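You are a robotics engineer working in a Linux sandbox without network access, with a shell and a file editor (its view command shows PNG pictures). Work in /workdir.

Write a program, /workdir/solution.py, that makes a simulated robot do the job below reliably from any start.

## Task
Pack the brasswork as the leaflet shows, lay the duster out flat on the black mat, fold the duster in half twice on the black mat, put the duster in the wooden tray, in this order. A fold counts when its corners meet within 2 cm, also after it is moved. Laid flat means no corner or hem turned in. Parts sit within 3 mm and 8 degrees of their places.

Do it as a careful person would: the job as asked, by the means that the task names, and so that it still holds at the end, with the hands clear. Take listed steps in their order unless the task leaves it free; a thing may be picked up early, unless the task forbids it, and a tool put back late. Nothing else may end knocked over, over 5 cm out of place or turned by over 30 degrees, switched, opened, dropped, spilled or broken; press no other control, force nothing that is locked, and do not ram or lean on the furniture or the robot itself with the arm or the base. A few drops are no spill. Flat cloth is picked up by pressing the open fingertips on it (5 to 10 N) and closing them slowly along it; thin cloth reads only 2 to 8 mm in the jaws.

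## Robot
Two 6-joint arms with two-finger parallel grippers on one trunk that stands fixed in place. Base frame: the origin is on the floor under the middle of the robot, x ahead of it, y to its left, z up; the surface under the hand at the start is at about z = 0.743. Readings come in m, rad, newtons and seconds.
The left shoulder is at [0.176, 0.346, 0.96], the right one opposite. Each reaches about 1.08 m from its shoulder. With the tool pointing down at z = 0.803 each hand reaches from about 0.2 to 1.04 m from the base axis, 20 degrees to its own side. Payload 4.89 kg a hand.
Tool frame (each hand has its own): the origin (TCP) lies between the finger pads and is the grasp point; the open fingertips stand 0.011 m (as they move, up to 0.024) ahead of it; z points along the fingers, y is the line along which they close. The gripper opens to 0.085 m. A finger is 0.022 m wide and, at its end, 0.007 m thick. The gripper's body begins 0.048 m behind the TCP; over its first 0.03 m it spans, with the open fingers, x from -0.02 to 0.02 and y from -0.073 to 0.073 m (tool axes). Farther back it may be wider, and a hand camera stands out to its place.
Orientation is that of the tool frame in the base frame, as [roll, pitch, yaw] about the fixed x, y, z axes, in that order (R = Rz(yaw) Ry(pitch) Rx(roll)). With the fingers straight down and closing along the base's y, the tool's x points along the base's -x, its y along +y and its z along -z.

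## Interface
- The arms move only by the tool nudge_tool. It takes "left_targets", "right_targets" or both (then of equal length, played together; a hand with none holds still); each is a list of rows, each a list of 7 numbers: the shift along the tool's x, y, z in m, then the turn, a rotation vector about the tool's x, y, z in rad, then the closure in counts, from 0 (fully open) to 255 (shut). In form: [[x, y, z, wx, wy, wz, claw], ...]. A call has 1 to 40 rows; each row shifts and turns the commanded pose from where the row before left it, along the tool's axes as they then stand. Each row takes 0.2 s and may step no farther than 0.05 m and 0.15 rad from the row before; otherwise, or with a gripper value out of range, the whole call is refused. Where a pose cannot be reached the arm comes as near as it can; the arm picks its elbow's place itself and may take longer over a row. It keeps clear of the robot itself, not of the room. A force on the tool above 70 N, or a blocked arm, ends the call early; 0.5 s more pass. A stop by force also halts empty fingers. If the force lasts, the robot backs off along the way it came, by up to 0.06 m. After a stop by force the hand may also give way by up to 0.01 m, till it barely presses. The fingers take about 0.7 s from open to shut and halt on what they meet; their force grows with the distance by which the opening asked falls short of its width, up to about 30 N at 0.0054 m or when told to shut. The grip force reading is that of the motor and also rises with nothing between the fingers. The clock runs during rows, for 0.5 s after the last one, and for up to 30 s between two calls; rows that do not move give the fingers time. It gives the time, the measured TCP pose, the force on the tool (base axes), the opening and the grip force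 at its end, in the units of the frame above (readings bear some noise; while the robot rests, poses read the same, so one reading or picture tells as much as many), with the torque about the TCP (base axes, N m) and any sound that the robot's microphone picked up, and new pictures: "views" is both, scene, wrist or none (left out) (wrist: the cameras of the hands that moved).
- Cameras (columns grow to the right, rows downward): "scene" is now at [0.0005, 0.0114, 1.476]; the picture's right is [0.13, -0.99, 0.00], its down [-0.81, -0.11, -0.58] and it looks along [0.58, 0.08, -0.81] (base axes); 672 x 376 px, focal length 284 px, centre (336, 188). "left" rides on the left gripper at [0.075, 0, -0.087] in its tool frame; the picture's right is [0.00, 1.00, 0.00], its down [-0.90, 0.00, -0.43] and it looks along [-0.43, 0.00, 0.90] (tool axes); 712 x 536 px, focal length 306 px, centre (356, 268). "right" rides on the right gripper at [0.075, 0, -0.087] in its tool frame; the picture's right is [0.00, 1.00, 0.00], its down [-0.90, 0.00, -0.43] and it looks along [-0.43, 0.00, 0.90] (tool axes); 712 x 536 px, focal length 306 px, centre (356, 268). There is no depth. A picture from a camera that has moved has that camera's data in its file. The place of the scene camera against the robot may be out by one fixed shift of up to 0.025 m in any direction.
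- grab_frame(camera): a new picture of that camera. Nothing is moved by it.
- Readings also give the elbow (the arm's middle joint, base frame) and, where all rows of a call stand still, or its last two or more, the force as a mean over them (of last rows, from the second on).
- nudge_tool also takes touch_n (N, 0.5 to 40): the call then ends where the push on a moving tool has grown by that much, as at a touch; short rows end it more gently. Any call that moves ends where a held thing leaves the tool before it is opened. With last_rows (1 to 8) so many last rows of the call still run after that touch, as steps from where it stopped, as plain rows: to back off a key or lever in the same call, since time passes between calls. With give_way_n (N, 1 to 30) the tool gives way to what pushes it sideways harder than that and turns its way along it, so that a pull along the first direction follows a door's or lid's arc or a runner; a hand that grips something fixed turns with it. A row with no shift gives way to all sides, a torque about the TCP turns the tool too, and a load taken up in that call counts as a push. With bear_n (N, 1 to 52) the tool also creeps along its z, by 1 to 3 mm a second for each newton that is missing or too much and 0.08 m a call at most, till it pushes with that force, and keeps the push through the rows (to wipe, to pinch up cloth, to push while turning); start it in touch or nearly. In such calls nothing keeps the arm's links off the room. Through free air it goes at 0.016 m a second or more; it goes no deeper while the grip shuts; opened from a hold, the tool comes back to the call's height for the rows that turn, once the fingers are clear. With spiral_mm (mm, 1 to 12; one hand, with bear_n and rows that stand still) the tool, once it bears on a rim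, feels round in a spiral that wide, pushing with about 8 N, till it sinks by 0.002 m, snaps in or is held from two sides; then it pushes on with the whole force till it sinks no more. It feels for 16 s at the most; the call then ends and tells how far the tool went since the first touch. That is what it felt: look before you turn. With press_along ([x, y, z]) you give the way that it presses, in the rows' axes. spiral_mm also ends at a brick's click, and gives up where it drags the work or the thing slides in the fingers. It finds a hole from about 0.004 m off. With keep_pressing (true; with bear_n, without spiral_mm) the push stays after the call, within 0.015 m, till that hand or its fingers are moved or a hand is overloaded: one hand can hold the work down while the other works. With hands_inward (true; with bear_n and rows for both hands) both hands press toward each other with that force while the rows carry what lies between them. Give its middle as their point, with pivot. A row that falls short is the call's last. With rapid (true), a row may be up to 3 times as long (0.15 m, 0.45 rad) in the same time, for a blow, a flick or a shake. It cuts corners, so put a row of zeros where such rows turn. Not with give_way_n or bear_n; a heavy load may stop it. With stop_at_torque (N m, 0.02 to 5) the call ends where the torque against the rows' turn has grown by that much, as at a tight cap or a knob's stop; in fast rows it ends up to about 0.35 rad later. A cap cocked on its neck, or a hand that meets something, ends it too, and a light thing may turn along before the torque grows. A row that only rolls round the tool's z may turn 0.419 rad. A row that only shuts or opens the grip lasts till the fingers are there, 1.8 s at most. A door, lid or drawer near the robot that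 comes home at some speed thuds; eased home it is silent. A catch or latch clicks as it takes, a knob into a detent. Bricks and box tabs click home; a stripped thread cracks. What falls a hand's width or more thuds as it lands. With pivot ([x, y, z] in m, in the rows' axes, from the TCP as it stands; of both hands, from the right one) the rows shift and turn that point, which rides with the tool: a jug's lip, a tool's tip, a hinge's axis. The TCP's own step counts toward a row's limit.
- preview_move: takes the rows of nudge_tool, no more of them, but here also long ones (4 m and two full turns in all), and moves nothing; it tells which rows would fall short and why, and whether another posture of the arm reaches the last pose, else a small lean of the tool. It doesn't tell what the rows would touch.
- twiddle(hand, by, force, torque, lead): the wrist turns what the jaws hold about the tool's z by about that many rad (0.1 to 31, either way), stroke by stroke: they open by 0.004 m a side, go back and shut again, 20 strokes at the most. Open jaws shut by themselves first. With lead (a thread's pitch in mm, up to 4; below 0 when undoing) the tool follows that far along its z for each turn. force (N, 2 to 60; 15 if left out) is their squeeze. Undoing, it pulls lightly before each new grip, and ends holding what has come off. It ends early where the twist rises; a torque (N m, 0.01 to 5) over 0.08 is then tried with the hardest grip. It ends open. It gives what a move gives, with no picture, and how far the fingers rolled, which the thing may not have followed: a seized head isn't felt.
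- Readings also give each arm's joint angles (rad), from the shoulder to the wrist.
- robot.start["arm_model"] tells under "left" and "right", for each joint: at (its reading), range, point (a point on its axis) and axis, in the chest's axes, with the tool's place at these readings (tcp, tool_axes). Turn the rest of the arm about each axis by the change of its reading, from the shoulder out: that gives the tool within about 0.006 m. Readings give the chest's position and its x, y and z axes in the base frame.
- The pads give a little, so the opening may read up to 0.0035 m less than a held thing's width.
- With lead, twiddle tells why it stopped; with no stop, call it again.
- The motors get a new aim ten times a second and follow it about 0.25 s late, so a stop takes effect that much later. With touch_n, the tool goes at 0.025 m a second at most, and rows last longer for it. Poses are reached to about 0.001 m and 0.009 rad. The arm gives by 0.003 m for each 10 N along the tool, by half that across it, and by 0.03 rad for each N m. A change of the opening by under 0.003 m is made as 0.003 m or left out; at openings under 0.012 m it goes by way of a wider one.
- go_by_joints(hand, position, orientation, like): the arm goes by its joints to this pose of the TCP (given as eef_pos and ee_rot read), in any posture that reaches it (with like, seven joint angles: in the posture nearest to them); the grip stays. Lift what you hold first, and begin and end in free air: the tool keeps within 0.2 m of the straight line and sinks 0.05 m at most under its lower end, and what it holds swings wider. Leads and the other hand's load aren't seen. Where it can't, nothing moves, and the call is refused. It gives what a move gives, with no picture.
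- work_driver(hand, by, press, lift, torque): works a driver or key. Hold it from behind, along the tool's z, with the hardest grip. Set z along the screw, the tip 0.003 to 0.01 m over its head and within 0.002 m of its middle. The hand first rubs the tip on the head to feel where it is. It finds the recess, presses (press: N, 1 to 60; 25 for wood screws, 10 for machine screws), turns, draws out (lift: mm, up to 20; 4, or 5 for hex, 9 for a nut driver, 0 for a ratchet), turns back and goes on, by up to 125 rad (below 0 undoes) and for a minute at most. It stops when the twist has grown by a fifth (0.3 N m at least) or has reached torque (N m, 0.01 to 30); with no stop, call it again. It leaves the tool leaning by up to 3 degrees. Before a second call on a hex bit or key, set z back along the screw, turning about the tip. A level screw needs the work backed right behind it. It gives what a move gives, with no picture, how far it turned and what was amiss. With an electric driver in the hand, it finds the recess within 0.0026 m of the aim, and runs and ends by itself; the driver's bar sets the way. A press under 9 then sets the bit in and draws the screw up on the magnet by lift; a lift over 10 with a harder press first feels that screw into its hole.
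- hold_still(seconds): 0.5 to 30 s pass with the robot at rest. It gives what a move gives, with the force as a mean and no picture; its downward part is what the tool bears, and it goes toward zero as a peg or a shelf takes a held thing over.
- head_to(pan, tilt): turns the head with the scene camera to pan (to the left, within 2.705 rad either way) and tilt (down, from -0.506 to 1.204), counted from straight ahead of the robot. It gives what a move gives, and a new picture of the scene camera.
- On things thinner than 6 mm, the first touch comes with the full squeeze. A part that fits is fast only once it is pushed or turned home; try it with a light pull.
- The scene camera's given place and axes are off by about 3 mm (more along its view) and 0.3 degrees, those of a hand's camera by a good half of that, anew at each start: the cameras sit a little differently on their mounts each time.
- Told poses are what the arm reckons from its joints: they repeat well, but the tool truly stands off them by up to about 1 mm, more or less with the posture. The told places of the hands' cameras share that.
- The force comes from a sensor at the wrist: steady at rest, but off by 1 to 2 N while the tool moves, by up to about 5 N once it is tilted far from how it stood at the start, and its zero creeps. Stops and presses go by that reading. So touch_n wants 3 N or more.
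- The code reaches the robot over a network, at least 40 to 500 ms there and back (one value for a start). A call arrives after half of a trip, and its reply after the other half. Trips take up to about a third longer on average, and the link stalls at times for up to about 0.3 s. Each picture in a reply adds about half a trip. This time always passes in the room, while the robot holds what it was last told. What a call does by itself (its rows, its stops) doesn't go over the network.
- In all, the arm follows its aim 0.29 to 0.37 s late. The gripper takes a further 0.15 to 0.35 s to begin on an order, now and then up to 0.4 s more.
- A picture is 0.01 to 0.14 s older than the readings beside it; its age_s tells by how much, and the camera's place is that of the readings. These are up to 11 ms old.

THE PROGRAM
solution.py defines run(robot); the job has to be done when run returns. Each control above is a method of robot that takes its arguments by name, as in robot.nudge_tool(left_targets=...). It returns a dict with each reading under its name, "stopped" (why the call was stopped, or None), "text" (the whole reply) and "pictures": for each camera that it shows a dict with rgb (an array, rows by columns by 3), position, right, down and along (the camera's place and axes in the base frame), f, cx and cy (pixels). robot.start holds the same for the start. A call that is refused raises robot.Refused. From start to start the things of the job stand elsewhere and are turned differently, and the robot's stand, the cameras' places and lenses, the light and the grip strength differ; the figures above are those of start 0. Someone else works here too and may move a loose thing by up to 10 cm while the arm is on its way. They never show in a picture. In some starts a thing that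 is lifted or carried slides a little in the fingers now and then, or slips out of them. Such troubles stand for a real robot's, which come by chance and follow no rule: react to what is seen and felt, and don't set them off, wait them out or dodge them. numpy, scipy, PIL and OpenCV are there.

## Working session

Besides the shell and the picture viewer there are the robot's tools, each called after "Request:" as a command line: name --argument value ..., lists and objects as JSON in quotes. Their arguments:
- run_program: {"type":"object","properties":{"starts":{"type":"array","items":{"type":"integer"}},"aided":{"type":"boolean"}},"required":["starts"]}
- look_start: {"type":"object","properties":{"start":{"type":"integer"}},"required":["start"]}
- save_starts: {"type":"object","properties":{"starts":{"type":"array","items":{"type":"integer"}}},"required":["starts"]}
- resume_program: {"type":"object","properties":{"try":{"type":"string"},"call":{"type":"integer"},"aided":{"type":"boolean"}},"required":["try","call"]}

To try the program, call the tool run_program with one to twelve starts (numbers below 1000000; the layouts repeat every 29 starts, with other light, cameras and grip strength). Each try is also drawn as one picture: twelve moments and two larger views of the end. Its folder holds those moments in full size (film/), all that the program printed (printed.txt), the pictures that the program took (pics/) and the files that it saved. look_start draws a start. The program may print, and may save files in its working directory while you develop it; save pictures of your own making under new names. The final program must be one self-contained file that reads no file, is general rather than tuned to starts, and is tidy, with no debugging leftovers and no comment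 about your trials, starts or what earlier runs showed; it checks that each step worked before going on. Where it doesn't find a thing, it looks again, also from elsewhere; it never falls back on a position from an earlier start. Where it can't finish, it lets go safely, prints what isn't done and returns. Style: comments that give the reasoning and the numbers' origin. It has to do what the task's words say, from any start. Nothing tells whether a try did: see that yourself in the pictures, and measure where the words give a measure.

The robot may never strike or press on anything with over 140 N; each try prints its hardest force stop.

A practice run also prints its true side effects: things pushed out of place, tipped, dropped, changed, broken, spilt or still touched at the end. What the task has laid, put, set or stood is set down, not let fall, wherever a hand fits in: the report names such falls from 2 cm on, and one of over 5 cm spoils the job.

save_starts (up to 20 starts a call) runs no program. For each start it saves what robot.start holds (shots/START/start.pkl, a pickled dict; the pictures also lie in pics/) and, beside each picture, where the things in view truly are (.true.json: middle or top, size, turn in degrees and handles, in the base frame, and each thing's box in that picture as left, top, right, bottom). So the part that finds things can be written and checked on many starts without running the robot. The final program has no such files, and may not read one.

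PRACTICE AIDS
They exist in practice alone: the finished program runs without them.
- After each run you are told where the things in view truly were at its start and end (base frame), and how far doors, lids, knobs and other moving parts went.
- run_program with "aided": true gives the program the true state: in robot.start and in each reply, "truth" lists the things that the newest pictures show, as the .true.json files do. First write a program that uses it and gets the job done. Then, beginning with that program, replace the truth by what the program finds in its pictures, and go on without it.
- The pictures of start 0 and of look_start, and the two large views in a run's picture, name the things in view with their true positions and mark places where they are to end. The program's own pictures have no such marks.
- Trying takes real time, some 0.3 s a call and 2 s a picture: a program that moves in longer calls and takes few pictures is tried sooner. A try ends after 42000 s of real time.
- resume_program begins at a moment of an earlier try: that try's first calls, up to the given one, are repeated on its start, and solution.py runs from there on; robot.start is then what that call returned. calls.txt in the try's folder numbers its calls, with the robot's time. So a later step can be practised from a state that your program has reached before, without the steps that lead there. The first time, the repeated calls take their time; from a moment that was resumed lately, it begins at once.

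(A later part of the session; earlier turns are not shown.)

```bash
cd /workdir; cat src/a_core.py src/b_see.py src/e_outline.py
```

```text
"""Packs the brasswork, lays the duster flat on the mat, folds it twice and puts it in the tray.

Lengths are in metres in the base frame, unless a table says millimetres. Where things stand is
found in the wrist cameras' pictures; only their shapes, colours and heights are built in.
"""
from dataclasses import dataclass, replace
from itertools import product

import cv2
import numpy as np
from scipy.optimize import minimize
from scipy.spatial.transform import Rotation

LEFT, RIGHT = "left", "right"
UP = np.array([0.0, 0.0, 1.0])
BENCH_Z = 0.740  # the bench's top
MAT_Z = 0.743    # the mat is 3 mm thick


class Trouble(Exception):
    """A step could not be done."""


def unit(vector):
    return np.asarray(vector, float) / max(np.linalg.norm(vector), 1e-12)


def at(xy, z):
    return np.array([xy[0], xy[1], z], float)


def bearing(vector):
    return float(np.arctan2(vector[1], vector[0]))


def toward(angle):
    return np.array([np.cos(angle), np.sin(angle)])


def wrap(angle, period=2 * np.pi):
    return (angle + period / 2) % period - period / 2


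def ramp(value, low, high):
    return np.clip((value - low) / (high - low), 0, 1)


def spin(yaw):
    return Rotation.from_rotvec(UP * yaw)


def turned(xy, angle):
    return np.asarray(xy) @ spin(angle).as_matrix()[:2, :2].T


# ------------------------------------------------------------------------------------ the arms

FINGERS_DOWN = Rotation.from_matrix(np.diag([-1.0, 1.0, -1.0]))
FULL_GAP = 0.085
CAMERA = np.array([0.075, 0.0, -0.087])  # the wrist camera's place in the tool's frame
# From robot.start["arm_model"]: each arm swings about an upright axis, the hand hangs 0.134 m
# inward of the arm's plane, and the last joint turns 3.05 rad either way (less a margin here).
ARM_AXIS = {LEFT: np.array([0.06, 0.42]), RIGHT: np.array([0.06, -0.42])}
HAND_OFFSET = {LEFT: 0.134, RIGHT: -0.134}
SHOULDER_Z = 0.96
WRIST_RANGE = 3.0


def down(yaw=0.0, pitch=0.0):
    """Fingers down and closing along y, tipped forward by pitch, then turned by yaw."""
    return spin(yaw) * Rotation.from_euler("y", -pitch) * FINGERS_DOWN


def heading(hand, position):
    """The yaw at which the last joint is in the middle of its range."""
    reach = np.asarray(position)[:2] - ARM_AXIS[hand]
    return bearing(reach) + np.arcsin(HAND_OFFSET[hand] / max(np.linalg.norm(reach), 0.15))


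def reachable_yaw(hand, position, yaw):
    middle = heading(hand, position)
    return middle + np.clip(wrap(yaw - middle), -WRIST_RANGE, WRIST_RANGE)


def spare_reach(hand, position, rotation):
    """How far the arm is from its limits. Upper arm and forearm are 0.816 m together; from their
    end a 0.1 m link leads to the tool's axis, 0.242 m behind the TCP. With that wrist nearer than
    0.285 m to the arm's axis, a low hand folds the arm against the robot's body."""
    pointing = rotation.apply(UP)
    wrist = position - 0.242 * pointing
    forward = at(toward(heading(hand, wrist)), 0)
    end = wrist - 0.1 * unit(np.cross(pointing, np.cross(UP, forward))) - at(ARM_AXIS[hand], SHOULDER_Z)
    return min(0.816 - np.hypot(end @ forward, end[2]), np.linalg.norm(wrist[:2] - ARM_AXIS[hand]) - 0.285)


def tip_length(gap):
    """How far the fingertips stand ahead of the TCP: they swing on arcs, 11 mm open to 24 shut."""
    return float(np.interp(gap, [0.0, 0.03, 0.05, 0.07, FULL_GAP], [0.0245, 0.024, 0.022, 0.017, 0.011]))


def fingertip(rotation, gap, side):
    """From the TCP to the lowest corner of one pad's end; side is -1 or 1 along the tool's y."""
    low = np.clip(-rotation.apply([1, 0, 0])[2] / 0.1, -1, 1)
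    return rotation.apply([0.011 * low, side * gap / 2, tip_length(gap)])


def closure(gap):
    return float(np.clip(255 * (1 - gap / FULL_GAP), 0, 255))


def between(hand, start, end, step, turn_step):
    """Poses from start to end, one for each row, turning the way that the last joint allows."""
    yaws, leans = [], []
    for position, rotation in (start, end):
        turn = rotation * FINGERS_DOWN.inv()
        middle = heading(hand, position)
        yaws.append(middle + wrap(2 * np.arctan2(*turn.as_quat()[2:]) - middle))
        leans.append(spin(-yaws[-1]) * turn)
    tip = (leans[0].inv() * leans[1]).as_rotvec()
    angle = abs(yaws[1] - yaws[0]) + np.linalg.norm(tip)
    rows = max(np.linalg.norm(end[0] - start[0]) / step, angle / turn_step)

    def pose(share):
        return (start[0] + share * (end[0] - start[0]),
                spin(yaws[0] + share * (yaws[1] - yaws[0])) * leans[0]
                * Rotation.from_rotvec(share * tip) * FINGERS_DOWN)
    return pose, max(1, int(np.ceil(rows)))


class Arms:
    """Moves the hands to poses of the base frame and keeps the newest readings."""

    def __init__(self, robot):
        self.robot = robot
        self.state = dict(robot.start)
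        self.claw = {hand: closure(self.gap(hand)) for hand in (LEFT, RIGHT)}
        self.camera_error = {hand: np.zeros(3) for hand in (LEFT, RIGHT)}

    def position(self, hand):
        return np.array(self.state[hand + "_eef_pos"])

    def rotation(self, hand):
        return Rotation.from_euler("xyz", self.state[hand + "_ee_rot"])

    def gap(self, hand):
        return self.state[hand + "_finger_gap"]

    def downward(self, hand):
        """Straight down, in the tool's axes."""
        return [float(v) for v in self.rotation(hand).inv().apply(-UP)]

    def send(self, rows, **options):
        """Plays {hand: rows}; returns why that was stopped, or None."""
        count = len(next(iter(rows.values())))
        for first in range(0, count, 40):
            targets = {hand + "_targets": [[float(v) for v in row] for row in own[first:first + 40]]
                       for hand, own in rows.items()}
            self.state.update(self.robot.nudge_tool(**targets, **options))
            if self.state["stopped"]:
                break
        return self.state["stopped"]

    def rows(self, routes, step, turn_step=0.14):
        """Rows for {hand: [(position, rotation or None), ...]}; the hands pass their poses together.
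        A row may shift 0.05 m and turn 0.15 rad."""
        last = {hand: (self.position(hand), self.rotation(hand)) for hand in routes}
        rows = {hand: [] for hand in routes}
        for poses in zip(*routes.values()):
            legs = {hand: between(hand, last[hand], (np.asarray(p, float), last[hand][1] if r is None else r),
                                  step, turn_step)
                    for hand, (p, r) in zip(routes, poses)}
            count = max(own for _, own in legs.values())
            for hand, (pose, _) in legs.items():
                for index in range(1, count + 1):
                    (p0, r0), last[hand] = last[hand], pose(index / count)
                    shift, turn = r0.inv().apply(last[hand][0] - p0), r0.inv() * last[hand][1]
                    rows[hand].append([*shift, *turn.as_rotvec(), self.claw[hand]])
        return rows

    def move(self, routes, step=0.045, rest=0, **options):
        """Follows the routes, then rests for so many rows; returns what went amiss, or None."""
        rows = self.rows(routes, step)
        for hand in rows:
            rows[hand] += [[0] * 6 + [self.claw[hand]]] * rest
        stopped = self.send(rows, **options)
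        # A row out of reach ends the call without a stop; under bear_n the height is the robot's affair.
        axes = 2 if "bear_n" in options else 3
        short = any(np.linalg.norm((self.position(hand) - route[-1][0])[:axes]) > 0.008
                    for hand, route in routes.items())
        return stopped or ("out of reach" if short else None)

    def can(self, routes):
        """Whether the arms could follow these routes to their ends."""
        targets = {hand + "_targets": [[float(v) for v in row] for row in own]
                   for hand, own in self.rows(routes, 0.2, 0.45).items()}
        return "fall short" not in self.robot.preview_move(**targets)["text"]

    def go(self, hand, position, rotation=None, **options):
        return self.move({hand: [(position, rotation)]}, **options)

    def shift(self, offsets, **options):
        return self.move({hand: [(self.position(hand) + offset, None)] for hand, offset in offsets.items()}, **options)

    def travel(self, hand, position, rotation, height, **options):
        """Up to the given height, across, and down to the pose."""
        here = self.position(hand)
        route = [(at(here, height), None)] if here[2] < height - 0.003 else []
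        route.append((at(position, max(height, position[2])), rotation))
        if position[2] < height:
            route.append((position, rotation))
        return self.move({hand: route}, **options)

    def withdraw(self, goals, height):
        """Up to the given height and on to {hand: pose}. Where a hand is hemmed in by the other arm
        or by the body, it first steps to its own side or forward."""
        for forward, aside in ((0, 0), (0, 0.05), (0.06, 0), (0.06, 0.1), (-0.05, 0.05)):
            routes = {}
            for hand, goal in goals.items():
                first = self.position(hand) + [forward, aside * np.sign(ARM_AXIS[hand][1]), 0.02 * bool(forward or aside)]
                routes[hand] = [(first, None), (at(first, max(first[2], height)), None), goal]
            if self.can(routes):
                return self.move(routes, rest=2)
        return "out of reach"

    def grip(self, hands, gap, rows=1, **options):
        """Sets the opening; over several rows it changes evenly."""
        plan = {hand: [[0] * 6 + [claw] for claw in np.linspace(self.claw[hand], closure(gap), rows + 1)[1:]]
                for hand in hands}
        self.claw.update({hand: closure(gap) for hand in hands})
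        return self.send(plan, **options)

    def look(self, hand):
        picture = self.robot.grab_frame(camera=hand)["pictures"][hand]
        return View(picture, self.rotation(hand).apply(self.camera_error[hand]))


# --------------------------------------------------------------------------------- the pictures

FINGER_ROW = 312  # below this row of a wrist picture the open fingers hide much


class Chart:
    """A level square grid about a point; rows run along x and columns along y."""

    def __init__(self, centre, half, cell):
        self.cell = cell
        self.size = 2 * int(half / cell) + 1
        self.origin = np.asarray(centre, float)[:2] - self.size // 2 * cell

    def place(self, row_column):
        return self.origin + np.asarray(row_column) * self.cell

    def index(self, xy):
        return (np.asarray(xy)[..., :2] - self.origin) / self.cell

    def points(self, z):
        xy = self.place(np.moveaxis(np.indices((self.size, self.size)), 0, -1))
        return np.dstack([xy, np.full(xy.shape[:2], z)])


class View:
    """A picture with its camera, and its colours as logarithms, which shade changes little."""

    BENCH_TINT = (-0.30, -0.20)  # log(R/G) and log(B/G) of the green bench under white light

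    def __init__(self, picture, correction=0.0):
        self.rgb = picture["rgb"]
        self.eye = np.array(picture["position"]) + correction
        self.axes = np.array([picture["right"], picture["down"], picture["along"]], float)
        self.focal = picture["f"]
        self.centre = np.array([picture["cx"], picture["cy"]], float)
        red, green, blue = np.moveaxis(np.log(self.rgb.astype(np.float32) + 8), -1, 0)
        self.red, self.blue, self.light = red - green, blue - green, green - np.log(140, dtype=np.float32)
        # The bench serves as the grey card against the camera's colour cast and exposure. A cast trades
        # red for blue, so their sum tells the bench (-0.5) from grey (0) beforehand.
        bench = (np.abs(self.red + self.blue + 0.5) < 0.2) & (self.red < 0) & (self.blue > -0.45) & (self.rgb[..., 1] > 50)
        if bench.sum() > 2000:
            self.red += self.BENCH_TINT[0] - np.median(self.red[bench])
            self.blue += self.BENCH_TINT[1] - np.median(self.blue[bench])
            self.light -= np.median(self.light[bench])
        self.warm = self.red - self.blue  # bench -0.1, grey 0, wood 0.3, copper 0.65, brass 0.5 to 1.5
        self.green = ramp(-self.red, 0.12, 0.22) * ramp(-self.blue, -0.05, 0.08) * (1 - ramp(self.warm, 0.1, 0.3))
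        self.yellow = ramp(-self.blue, 0.3, 0.5) * ramp(self.red, -0.15, -0.05)

    def project(self, points):
        """Pixel coordinates (column, row), with the first pixel's middle at 0.5."""
        local = (np.asarray(points) - self.eye) @ self.axes.T
        return self.centre + self.focal * local[..., :2] / np.maximum(local[..., 2:], 1e-3)

    def point(self, pixels, z):
        """Where the rays through these pixels meet the height z."""
        flat = (np.asarray(pixels, float) - self.centre) / self.focal
        rays = np.concatenate([flat, np.ones_like(flat[..., :1])], -1) @ self.axes
        return self.eye + rays * ((z - self.eye[2]) / np.minimum(rays[..., 2:], -1e-3))

    def shows(self, points):
        """Whether all these points are in the picture and clear of the wide open fingers."""
        column, row = self.project(points).T
        aside = np.abs(column - self.centre[0])
        return bool(np.all((row > 2) & (aside < self.centre[0] - 3) & (row < np.where(aside < 98, 460, FINGER_ROW))))

    def sample(self, image, points, outside=0.0):
        """The image's values at a two-dimensional array of points."""
        pixels = (self.project(points) - 0.5).astype(np.float32)
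        return cv2.remap(image.astype(np.float32), pixels[..., 0], pixels[..., 1], cv2.INTER_LINEAR,
                         borderMode=cv2.BORDER_CONSTANT, borderValue=outside)


def search(cost, start, steps, rounds=2):
    """Nelder-Mead from start, begun anew with smaller steps so that it doesn't stall on pixel edges."""
    best, steps = np.zeros(len(start)), np.asarray(steps, float)
    for size in 0.3 ** np.arange(rounds):
        simplex = best + size * np.vstack([np.zeros(len(start)), np.eye(len(start))])
        best = minimize(lambda v: cost(start + v * steps), best, method="Nelder-Mead",
                        options={"initial_simplex": simplex, "xatol": 0.15 * size, "fatol": np.inf}).x
    return start + best * steps



# ------------------------------------------------------------------------- seeing the duster

SIDE = 0.38          # of the open duster
CLOTH_Z = MAT_Z + 0.002
NEAR_LEFT, NEAR_RIGHT, FAR_RIGHT, FAR_LEFT = range(4)
DIAGONALS = np.array([[-1, 1], [-1, -1], [1, -1], [1, 1]])


class Outline:
    """The largest patch of yellow in a picture, as it lies on the bench."""

    def __init__(self, view):
        self.view = view
        self.chart = Chart(view.point([view.centre[0], FINGER_ROW / 2], CLOTH_Z), 0.6, 0.0015)
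        red, green, blue = np.moveaxis(view.rgb.astype(np.float32), -1, 0)
        yellow = (np.minimum(red, green) - blue) * (cv2.dilate(view.yellow, np.ones((3, 3))) > 0.5)
        plan = view.sample(cv2.GaussianBlur(yellow, (0, 0), 0.7), self.chart.points(CLOTH_Z))
        # A blurred edge lies where the colour is half as strong as within.
        level = 0.5 * np.median(plan[plan > 40]) if (plan > 40).any() else np.inf
        mask = cv2.morphologyEx((plan > level).astype(np.uint8), cv2.MORPH_OPEN, np.ones((3, 3)))
        contours, _ = cv2.findContours(mask, cv2.RETR_EXTERNAL, cv2.CHAIN_APPROX_NONE)
        contour = max(contours, key=cv2.contourArea, default=np.zeros((1, 1, 2), np.int32))
        self.mask = cv2.drawContours(np.zeros_like(mask), [contour], -1, 1, -1)
        self.area = self.mask.sum() * self.chart.cell ** 2
        self.points = self.chart.place(contour[:, 0, ::-1])
        self.whole = view.shows(np.c_[self.points, np.full(len(self.points), CLOTH_Z)])
        rough = wrap(np.radians(cv2.minAreaRect(self.points.astype(np.float32))[2]), np.pi / 2)
        self.corners = np.array([self.corner(unit(way)) for way in turned(DIAGONALS, rough)])
        self.centre = self.corners.mean(0)
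        near_left, near_right, far_right, far_left = self.corners
        across = near_left + far_left - near_right - far_right
        self.yaw = bearing(far_left + far_right - near_left - near_right + [across[1], -across[0]])

    def corner(self, way):
        """The outline's tip in this direction; blur has rounded about 2 mm off it."""
        reach = self.points @ way
        tip = self.points[reach > reach.max() - 0.002].mean(0)
        return tip + way * (reach.max() + 0.002 - tip @ way)

    def edge(self, through, way):
        """Where the line through this point, going this way, last leaves the duster."""
        offset = self.points - through
        aside = np.abs(offset @ [-way[1], way[0]])
        return through + way * (offset @ way)[aside <= max(aside.min(), 0.004)].max()


def layer_corners(view, near, outward, z):
    """In a close picture of a stack of corners: the tip of the top layer, and the tip of the whole stack.
    Each layer's edge throws a thin shadow. Seen from a hub inside the stack, the top layer's edge is the
    innermost unbroken dark line; it is traced over a fan of rays by dynamic programming."""
    light = cv2.GaussianBlur(np.log(view.rgb[..., :2].mean(2, dtype=np.float32) + 8), (0, 0), 0.7)
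    shadow = cv2.morphologyEx(light, cv2.MORPH_BLACKHAT, cv2.getStructuringElement(cv2.MORPH_ELLIPSE, (7, 7)))
    rays = toward(bearing(outward) + np.linspace(-0.5, 0.5, 81)).T
    fan = near - 0.1 * outward + rays[:, None] * np.arange(0.035, 0.14, 0.0005)[:, None]
    points = np.dstack([fan, np.full(fan.shape[:2], z)])
    bare = (view.sample(view.yellow, points) < 0.5) | (view.sample(view.light, points) < -0.6)
    lines = np.maximum(ramp(cv2.blur(view.sample(shadow, points), (1, 3)), 0.025, 0.07), bare)
    gains = lines - 1.5 * np.maximum.accumulate(np.pad(lines, ((0, 0), (5, 0)))[:, :-5], axis=1)
    jumps = 0.02 * np.subtract.outer(*[np.arange(fan.shape[1])] * 2) ** 2
    total, sources = gains[0], []
    for gain in gains[1:]:
        sources.append((total - jumps).argmax(1))
        total = gain + (total - jumps).max(1)
    path = [total.argmax()]
    for source in sources[::-1]:
        path.insert(0, source[path[0]])
    edges = (fan[np.arange(len(rays)), steps] for steps in (path, len(bare.T) - 1 - (~bare)[:, ::-1].argmax(1)))
    return [edge[(edge @ outward).argmax()] for edge in edges]
```

```bash
cd /workdir; cat src/d_brass.py
```

```text
# ----------------------------------------------------------------------- packing the brasswork

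CLEAR_Z = 0.865  # with the TCP this high the fingertips pass over every part, loose or packed
SURVEY_Z = 1.09  # from here one picture takes in the block and the parts, and the hand clears the leaflet
LOOKOUTS = [(0.55, 0.50), (0.68, 0.45), (0.45, 0.55), (0.60, 0.25), (0.60, 0.70), (0.60, 0.05)]
# From the block's middle; glare and what the fingers hide change from one to the next.
SURVEYS = [(0.0, 0.06), (0.08, 0.10), (-0.07, -0.02), (-0.04, -0.25), (-0.07, 0.18), (0.13, -0.08), (0.0, -0.45)]
# A fallen part is taken with the hand tipped forward by this much, and raised by tipping the hand
# back through a quarter turn: at both ends the gripper's body and its camera clear the bench.
TUMBLE_PITCH = 0.55


def cloud(things):
    """Points on the things' edges, under a centimetre apart."""
    clouds = [np.zeros((0, 3))]
    for thing in things:
        for (_, points, _, _), across in product(thing.kind.pieces, (False, True)):
            ends = np.roll(points, len(points) // 2 if across else 1, 0)
            lines = np.linspace(points, ends, int(thing.kind.radius / 0.004) + 2)
            clouds.append(thing.foot + thing.rotation.apply(lines.reshape(-1, 3)))
    return np.vstack(clouds)


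def room(position, rotation, gap, points):
    """The least distance from the hand, coming in along its fingers, to these points."""
    x, y, z = rotation.inv().apply(points - position).T
    tip = tip_length(gap)
    # (x from, x to, |y| from, |y| to, foremost z) of the pads, the knuckles, the body and the camera.
    boxes = [(-0.011, 0.011, gap / 2, gap / 2 + 0.013, tip), (-0.02, 0.02, -1, gap / 2 + 0.035, tip - 0.032),
             (-0.04, 0.04, -1, 0.073, -0.07), (0.0, 0.105, -1, 0.04, -0.06)]
    return min(np.max([back - x, x - front, near - abs(y), abs(y) - far, z - end], axis=0).min()
               for back, front, near, far, end in boxes)


@dataclass
class Grasp:
    position: np.ndarray
    yaw: float
    pitch: float
    width: float
    skew: float  # of the hand against a lying part's way from head to foot
    merit: float = 0.0

    @property
    def rotation(self):
        return down(self.yaw, self.pitch)

    @property
    def gap(self):
        return min(self.width + 0.014, FULL_GAP)

    def before(self, z):
        """The pose at this height on the way in along the fingers."""
        pointing = self.rotation.apply(UP)
        return self.position + pointing * (z - self.position[2]) / pointing[2], self.rotation

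    def like(self, other):
        return (np.linalg.norm(self.position - other.position) < 0.01
                and (self.rotation.inv() * other.rotation).magnitude() < 0.35)


class Packer:
    """The left hand puts the six parts into the block, in the leaflet's order."""

    def __init__(self, arms):
        self.arms = arms
        self.block = None
        self.mat = None
        self.bias = (0, (0, 0, 0))  # the shift and turn from the block as view_block sees it to the true one
        self.loose = []
        self.tried = set()   # the leaflet's steps whose parts were brought to their sockets
        self.filled = set()  # and those whose parts were last seen in them
        self.failed = []     # grasps that didn't work

    def packed(self, block=None):
        return [seat(block or self.block, index) for index in sorted(self.filled)]

    def obstacles(self):
        return cloud([self.block, *self.packed(), *self.loose])

    def failures(self, part):
        return sum(np.linalg.norm((grasp.position - part.middle)[:2]) < 0.04 for grasp in self.failed)

    def pack(self, mat):
        self.mat = mat
        for index in 2 * list(range(len(PACKING))):  # the second round is for what is then still missing
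            for _ in range(8):
                part = None if index in self.filled else self.choose(PACKING[index][0])
                if part is None:
                    break
                self.bring(part, index)

    def missing(self):
        return [kind.name for index, (kind, _, _) in enumerate(PACKING) if index not in self.filled]

    def bring(self, part, index):
        """One try at this part: into its socket if it stands, else onto the mat and nearer to standing."""
        part, grasp = self.approach(part)
        if grasp is None:
            return
        held = self.take(part, grasp)
        inserting = held is not None and part.posture == UPRIGHT and part.kind is PACKING[index][0] and part.believable
        if inserting and self.insert(held, index):
            self.let_go(grasp.width + 0.010)
        elif held is None or not self.set_aside(held, grasp):
            self.let_go(grasp.gap)
            self.loose = []  # it has fallen or isn't where it seemed, and others may have been moved
        if inserting:
            self.tried.add(index)
            self.inspect(self.filled | {index})

    # Looking

    def look_from(self, position, rotation):
        self.arms.claw[LEFT] = 0
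        self.arms.travel(LEFT, position, rotation, CLEAR_Z, rest=2)
        return self.arms.look(LEFT)

    def locate_block(self):
        for xy in LOOKOUTS:
            block = find_block(self.look_from(at(xy, SURVEY_Z), down(0, -0.25)))
            if block is not None:
                self.block = block
                return
        raise Trouble("the carrying block is not to be seen")

    def refit_block(self, view, depth=False):
        """The block near its known place in this picture; with depth, also along the line of sight."""
        steps = np.vstack([LEVEL, unit(self.block.middle - view.eye)]) if depth else LEVEL
        matcher = Matcher(view, evidence(view), self.block, 0.012, 2)
        return matcher.fit(self.block, 0.002 * steps, [0.01 * UP], carried=self.packed)[1]

    def calibrate(self):
        """Finds the block, and how the camera is off on its mount. The sockets leave a millimetre of play,
        the camera may be out by two; but its error turns with the wrist, and the block stays where it is."""
        for middle in (0.0, 0.4, -0.4):
            self.locate_block()
            sums, blocks = [], []
            for yaw in middle + np.array([-1.5, 0.0, 1.5]):
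                # With the TCP 45 mm past the block's middle, no finger hides a socket.
                view = self.look_from(at(self.block.foot[:2] + 0.045 * toward(yaw), 0.875), down(yaw))
                blocks.append(self.refit_block(view, depth=True))
                sums.append(np.c_[np.eye(3)[:, :2], -self.arms.rotation(LEFT).as_matrix()])
            sums, seen = np.vstack(sums), np.hstack([block.foot - BENCH_Z * UP for block in blocks])
            answer = np.linalg.lstsq(sums, seen, rcond=None)[0]
            if np.abs(sums @ answer - seen).max() < 0.0015 and min(block.match for block in blocks) > 0.7:
                self.arms.camera_error[LEFT] = answer[2:]
                self.block = Thing(BLOCK, at(answer, BENCH_Z), Rotation.concatenate([b.rotation for b in blocks]).mean())
                _, seen = self.view_block()
                if np.linalg.norm(self.block.foot - seen.foot) < 0.002:
                    self.bias = (self.block.foot - seen.foot, UP * wrap(self.block.yaw - seen.yaw))
                return
        # Without it, the hand has to feel for the sockets more often.

    def remember(self, parts):
        self.loose = [old for old in self.loose if all(np.linalg.norm(old.middle - new.middle) > 0.02 for new in parts)]
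        self.loose += parts

    def choose(self, kind):
        """The loose part of this kind that is easiest to take, or None; but first what has fallen on the block.
        Before the hand goes down among the parts it looks for all of them, so as to keep clear of each."""
        for looks, offset in enumerate(SURVEYS + [None]):
            choice = ([part for part in self.loose if part.on_block and self.failures(part) < 6]
                      or [part for part in self.loose if part.kind is kind])
            if offset is None or (choice and (looks >= 3 or len(self.loose) + len(self.filled) >= len(PACKING))):
                return max(choice, key=lambda part: max((g.merit for g in self.grasps(part)), default=-1), default=None)
            view = self.look_from(at(self.block.foot[:2] + offset, SURVEY_Z), down(0, -0.25))
            self.remember(find_parts(view, self.block, self.mat, self.packed()))

    def view_block(self, side=0.0):
        """A picture of the block, and the block in it. The camera looks at the lenses over the round row,
        and no finger is in its way."""
        for _ in range(2):
            view = self.look_from(at(self.block.foot, 0.90), down(self.block.yaw + side, 0.15))
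            block = self.refit_block(view)
            if block.match > 0.7:
                break
            self.locate_block()
        return view, block

    def inspect(self, expected):
        """Sees which parts sit in their sockets; one that is missed is looked for from two more sides."""
        seated = set()
        for side in (0.0, 0.5, -0.5):
            view, block = self.view_block(side)
            layers = evidence(view, block)
            seated |= {index for index in self.tried - seated if sits(view, layers, block, index)}
            if side == 0.0:  # a part that feels for its socket may shift the block
                self.filled = seated
                self.block = self.refit_block(view).moved(*self.bias)
            if seated >= expected:
                break
        self.filled = seated

    # Picking

    def grasps(self, part):
        """The ways to take this part that are within reach, the best first."""
        kind = part.kind
        pitches = [0.0, -0.15, 0.15, -0.3, 0.3] + [TUMBLE_PITCH] * (part.posture != UPRIGHT)
        if part.posture == LYING:
            # Taken this far from its foot, it stands on the mat before the tipped fingers touch that.
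            spot = part.foot + max(0.022, kind.height - 0.036) * part.axis
            ways = [(bearing(-part.axis) + skew, skew, *((part.middle, kind.height) if lengthwise else (spot, kind.width)))
                    for skew, lengthwise in ((0, False), (np.pi, False), (np.pi / 2, True), (-np.pi / 2, True))]
        elif kind is LAMP:  # by its plain sides, the lens toward the camera
            ways = [(part.yaw + np.pi, 0, part.foot, kind.width)]
        else:
            ways = [(yaw, 0, part.foot, kind.width) for yaw in np.radians(np.arange(-165, 166, 15))]
        tips = part.ground + (0.002 if part.posture == LYING else kind.tips)
        points = cloud([self.block, *self.packed(), *(other for other in self.loose if other is not part)])
        points = points[np.linalg.norm(points - part.middle, axis=1) < np.linalg.norm(points - part.middle, axis=1).min() + 0.17]
        grasps = []
        for (yaw, skew, spot, width), pitch in product(ways, pitches):
            yaw = reachable_yaw(LEFT, spot, yaw)
            rotation = down(yaw, pitch)
            grasp = Grasp(at(spot, tips + 0.01), yaw, pitch, width, skew)
            grasp.position, _ = grasp.before(tips - fingertip(rotation, width, 0)[2])
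            if spare_reach(LEFT, grasp.position, rotation) < 0.005 or (pitch == TUMBLE_PITCH and skew):
                continue
            free = room(grasp.position, rotation, grasp.gap, points)
            wrist = grasp.position - 0.242 * rotation.apply(UP)
            plainness = -0.002 * abs(wrap(yaw - self.block.yaw)) - 0.01 * abs(pitch)
            if part.posture != UPRIGHT:
                plainness = plainness / 4 - 0.008 * (pitch != TUMBLE_PITCH) - 0.008 * (width > kind.width)
            grasp.merit = (min(free, 0.012) + 4 * min(free - 0.003, 0) + plainness - 0.01 * sum(map(grasp.like, self.failed))
                           - 0.5 * max(wrist[0] - self.mat.foot[0] - 0.16, 0))  # the leaflet stands behind the mat
            grasps.append(grasp)
        return sorted(grasps, key=lambda grasp: -grasp.merit)

    def plan(self, part):
        for grasp in self.grasps(part)[:12]:
            over = grasp.before(CLEAR_Z + 0.01)
            if self.arms.can({LEFT: [(at(self.arms.position(LEFT), over[0][2]), None), over, (grasp.position, None)]}):
                return grasp
        return None

    def approach(self, part):
        """Stands the hand before the part and measures it from there, till the plan no longer changes.
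        Returns the part and its grasp; no grasp where it isn't what it seemed."""
        grasp = self.plan(part)
        for _ in range(3):
            if grasp is None:
                self.failed += self.grasps(part)[:1]
                break
            self.arms.claw[LEFT] = closure(grasp.gap)
            self.arms.travel(LEFT, *grasp.before(part.ground + 0.11), CLEAR_Z, rest=2)
            view = self.arms.look(LEFT)
            layers = discount(view, evidence(view, self.block), self.packed())
            seen = explain(view, layers, view.project(part.middle), self.block, self.mat)
            # A part that leans on something fits no shape well; after two looks it is taken as it seems.
            accepted = (seen.believable and seen.kind is part.kind) or (seen.match > 0 and self.failures(part) >= 2)
            self.loose.remove(part)
            self.remember([seen] if accepted or seen.believable else [])
            if not accepted:
                self.failed.append(grasp)  # so that the next look is from another side
                return part, None
            part, last, grasp = seen, grasp, self.plan(seen)
            if grasp is not None and grasp.like(last):
                break
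        return part, grasp

    def take(self, part, grasp):
        """Grips the part; returns it in the tool's frame, or None if that failed."""
        arms = self.arms
        arms.claw[LEFT] = closure(grasp.gap)
        arms.move({LEFT: [grasp.before(part.ground + 0.11), grasp.before(cloud([part])[:, 2].max() + 0.032)]})
        touched = arms.go(LEFT, grasp.position, grasp.rotation, step=0.01, rest=1, touch_n=8)
        if np.linalg.norm(arms.position(LEFT) - grasp.position) < (0.012 if part.posture == LYING else 0.004):
            if touched:  # what a lying part rests on
                arms.shift({LEFT: 0.002 * UP})
            arms.grip([LEFT], grasp.width - 0.003, rows=3)
            # The pads give by about a millimetre. A fallen part may be held by its waist or its flange.
            if self.holding() and (part.posture != UPRIGHT or self.failures(part) >= 2
                                   or abs(arms.gap(LEFT) - grasp.width + 0.001) < 0.004):
                self.loose.remove(part)
                return self.in_tool(self.centred(part))
        self.failed.append(grasp)
        return None

    def holding(self):
        self.arms.grip([LEFT], 0.0)
        return self.arms.gap(LEFT) > 0.006

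    def centred(self, part):
        """The part as the closing jaws have left it: midway between them and, if it stands, square to them."""
        rotation = self.arms.rotation(LEFT)
        across = rotation.apply([0, 1, 0])
        foot = part.foot - across * ((part.middle - self.arms.position(LEFT)) @ across)
        return Thing(part.kind, foot, spin(bearing(rotation.apply([1, 0, 0]))) if part.posture == UPRIGHT else part.rotation)

    def in_tool(self, part):
        back = self.arms.rotation(LEFT).inv()
        return Thing(part.kind, back.apply(part.foot - self.arms.position(LEFT)), back * part.rotation)

    def in_room(self, held):
        rotation = self.arms.rotation(LEFT)
        return Thing(held.kind, self.arms.position(LEFT) + rotation.apply(held.foot), rotation * held.rotation)

    def let_go(self, gap):
        arms = self.arms
        arms.grip([LEFT], max(gap, arms.gap(LEFT) + 0.008), rows=2)
        back = arms.position(LEFT) - 0.05 * arms.rotation(LEFT).apply(UP)
        arms.move({LEFT: [(back, None), (at(back, max(back[2], CLEAR_Z)), None)]}, step=0.03)

    # Carrying

    def way_to(self, held, position, rotation):
        """The route to over this pose at the lowest level that clears everything near the straight way."""
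        start, points = self.arms.position(LEFT), self.obstacles()
        own = cloud([self.in_room(held)]) - start
        way, offsets = (position - start)[:2], (points - start)[:, :2]
        passing = np.linalg.norm(offsets - np.outer(np.clip(offsets @ way / max(way @ way, 1e-9), 0, 1), way), axis=1)
        # (how far aside, how far under the TCP) the part, the fingers and the camera reach.
        reaches = [(np.linalg.norm(own[:, :2], axis=1).max() + 0.01, -own[:, 2].min()), (0.06, 0.026), (0.14, -0.01)]
        height = max(start[2] + 0.015, position[2],
                     *(points[passing < aside, 2].max(initial=0) + under + 0.012 for aside, under in reaches))
        return [(at(start, height), None), (at(position, height), rotation)]

    def carry(self, route, step, **options):
        """Returns whether the part got there. It may slip from the jaws on the way."""
        return self.arms.move({LEFT: route}, step=step, **options) is None and self.arms.gap(LEFT) > 0.006

    def insert(self, held, index):
        """Lowers the held part into its socket; returns whether it went in."""
        arms = self.arms
        target = seat(self.block, index)
        rotation = target.rotation * held.rotation.inv()
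        position = at(target.foot, BLOCK_TOP + 0.0025) - rotation.apply(held.foot)
        lift, over = self.way_to(held, position, rotation)
        if not (self.carry([lift], 0.025) and self.carry([over], 0.035, rest=1)
                and self.carry([(position + 0.01 * UP, rotation)], 0.02, rest=1)):
            return False
        # A pose is reached to a millimetre, which is all the play that there is; short moves do better.
        for _ in range(4):
            touched = arms.go(LEFT, position, rotation, step=0.004, rest=1, touch_n=5)
            if touched or np.linalg.norm((arms.position(LEFT) - position)[:2]) < 0.0003:
                break
        if not touched:
            arms.go(LEFT, position - (SOCKET_DEPTH + 0.01) * UP, rotation, step=0.004, touch_n=5)
        # A part that has slid in the jaws touches early; 4 mm deep, the socket has it.
        depth = BLOCK_TOP - self.in_room(held).foot[2]
        if depth > 0.004 or not self.holding():
            return depth > 0.004
        # It is on the rim. Feeling for the socket, it may also sink by up to 8 mm as it tips in the jaws.
        arms.grip([LEFT], 0.0, rows=3, bear_n=8, spiral_mm=5, press_along=arms.downward(LEFT))
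        return BLOCK_TOP - self.in_room(held).foot[2] > depth + 0.011

    def set_aside(self, held, grasp):
        """Sets the held part down on a free spot of the mat, where the hand has room to take it anew.
        Returns False, with the jaws still shut, if they have lost it."""
        arms = self.arms
        if not self.holding():
            return False
        points = self.obstacles()
        spots = [self.mat.foot[:2] + offset for offset in ([-0.02, 0.14], [0.05, 0.05], [-0.08, 0.04], [0.07, 0.19])]
        for xy, way in product(spots, (-np.pi / 2, -0.9, -2.1, np.pi / 2)):
            yaw = reachable_yaw(LEFT, xy, way + grasp.skew)
            rotation = down(yaw, grasp.pitch - np.pi / 2 * (grasp.pitch == TUMBLE_PITCH))
            position = at(xy, MAT_Z + 0.01 - rotation.apply(cloud([held]))[:, 2].min())
            route = self.way_to(held, at(xy, MAT_Z + 0.07), down(yaw, grasp.pitch))
            route += [(route[-1][0], rotation), (position, rotation)]
            free = np.linalg.norm(points[:, :2] - xy, axis=1).min() > 0.06 and room(position, rotation, grasp.gap, points) > 0.01
            if free and arms.can({LEFT: route}):
                self.carry(route, 0.03, rest=1)
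                break
        if not self.holding():
            return False
        lowest = cloud([self.in_room(held)])[:, 2].min()
        arms.shift({LEFT: (BENCH_Z - 0.005 - lowest) * UP}, step=0.003, touch_n=5)
        self.remember([self.in_room(held)])
        self.let_go(arms.gap(LEFT) + 0.024)
        return True
```

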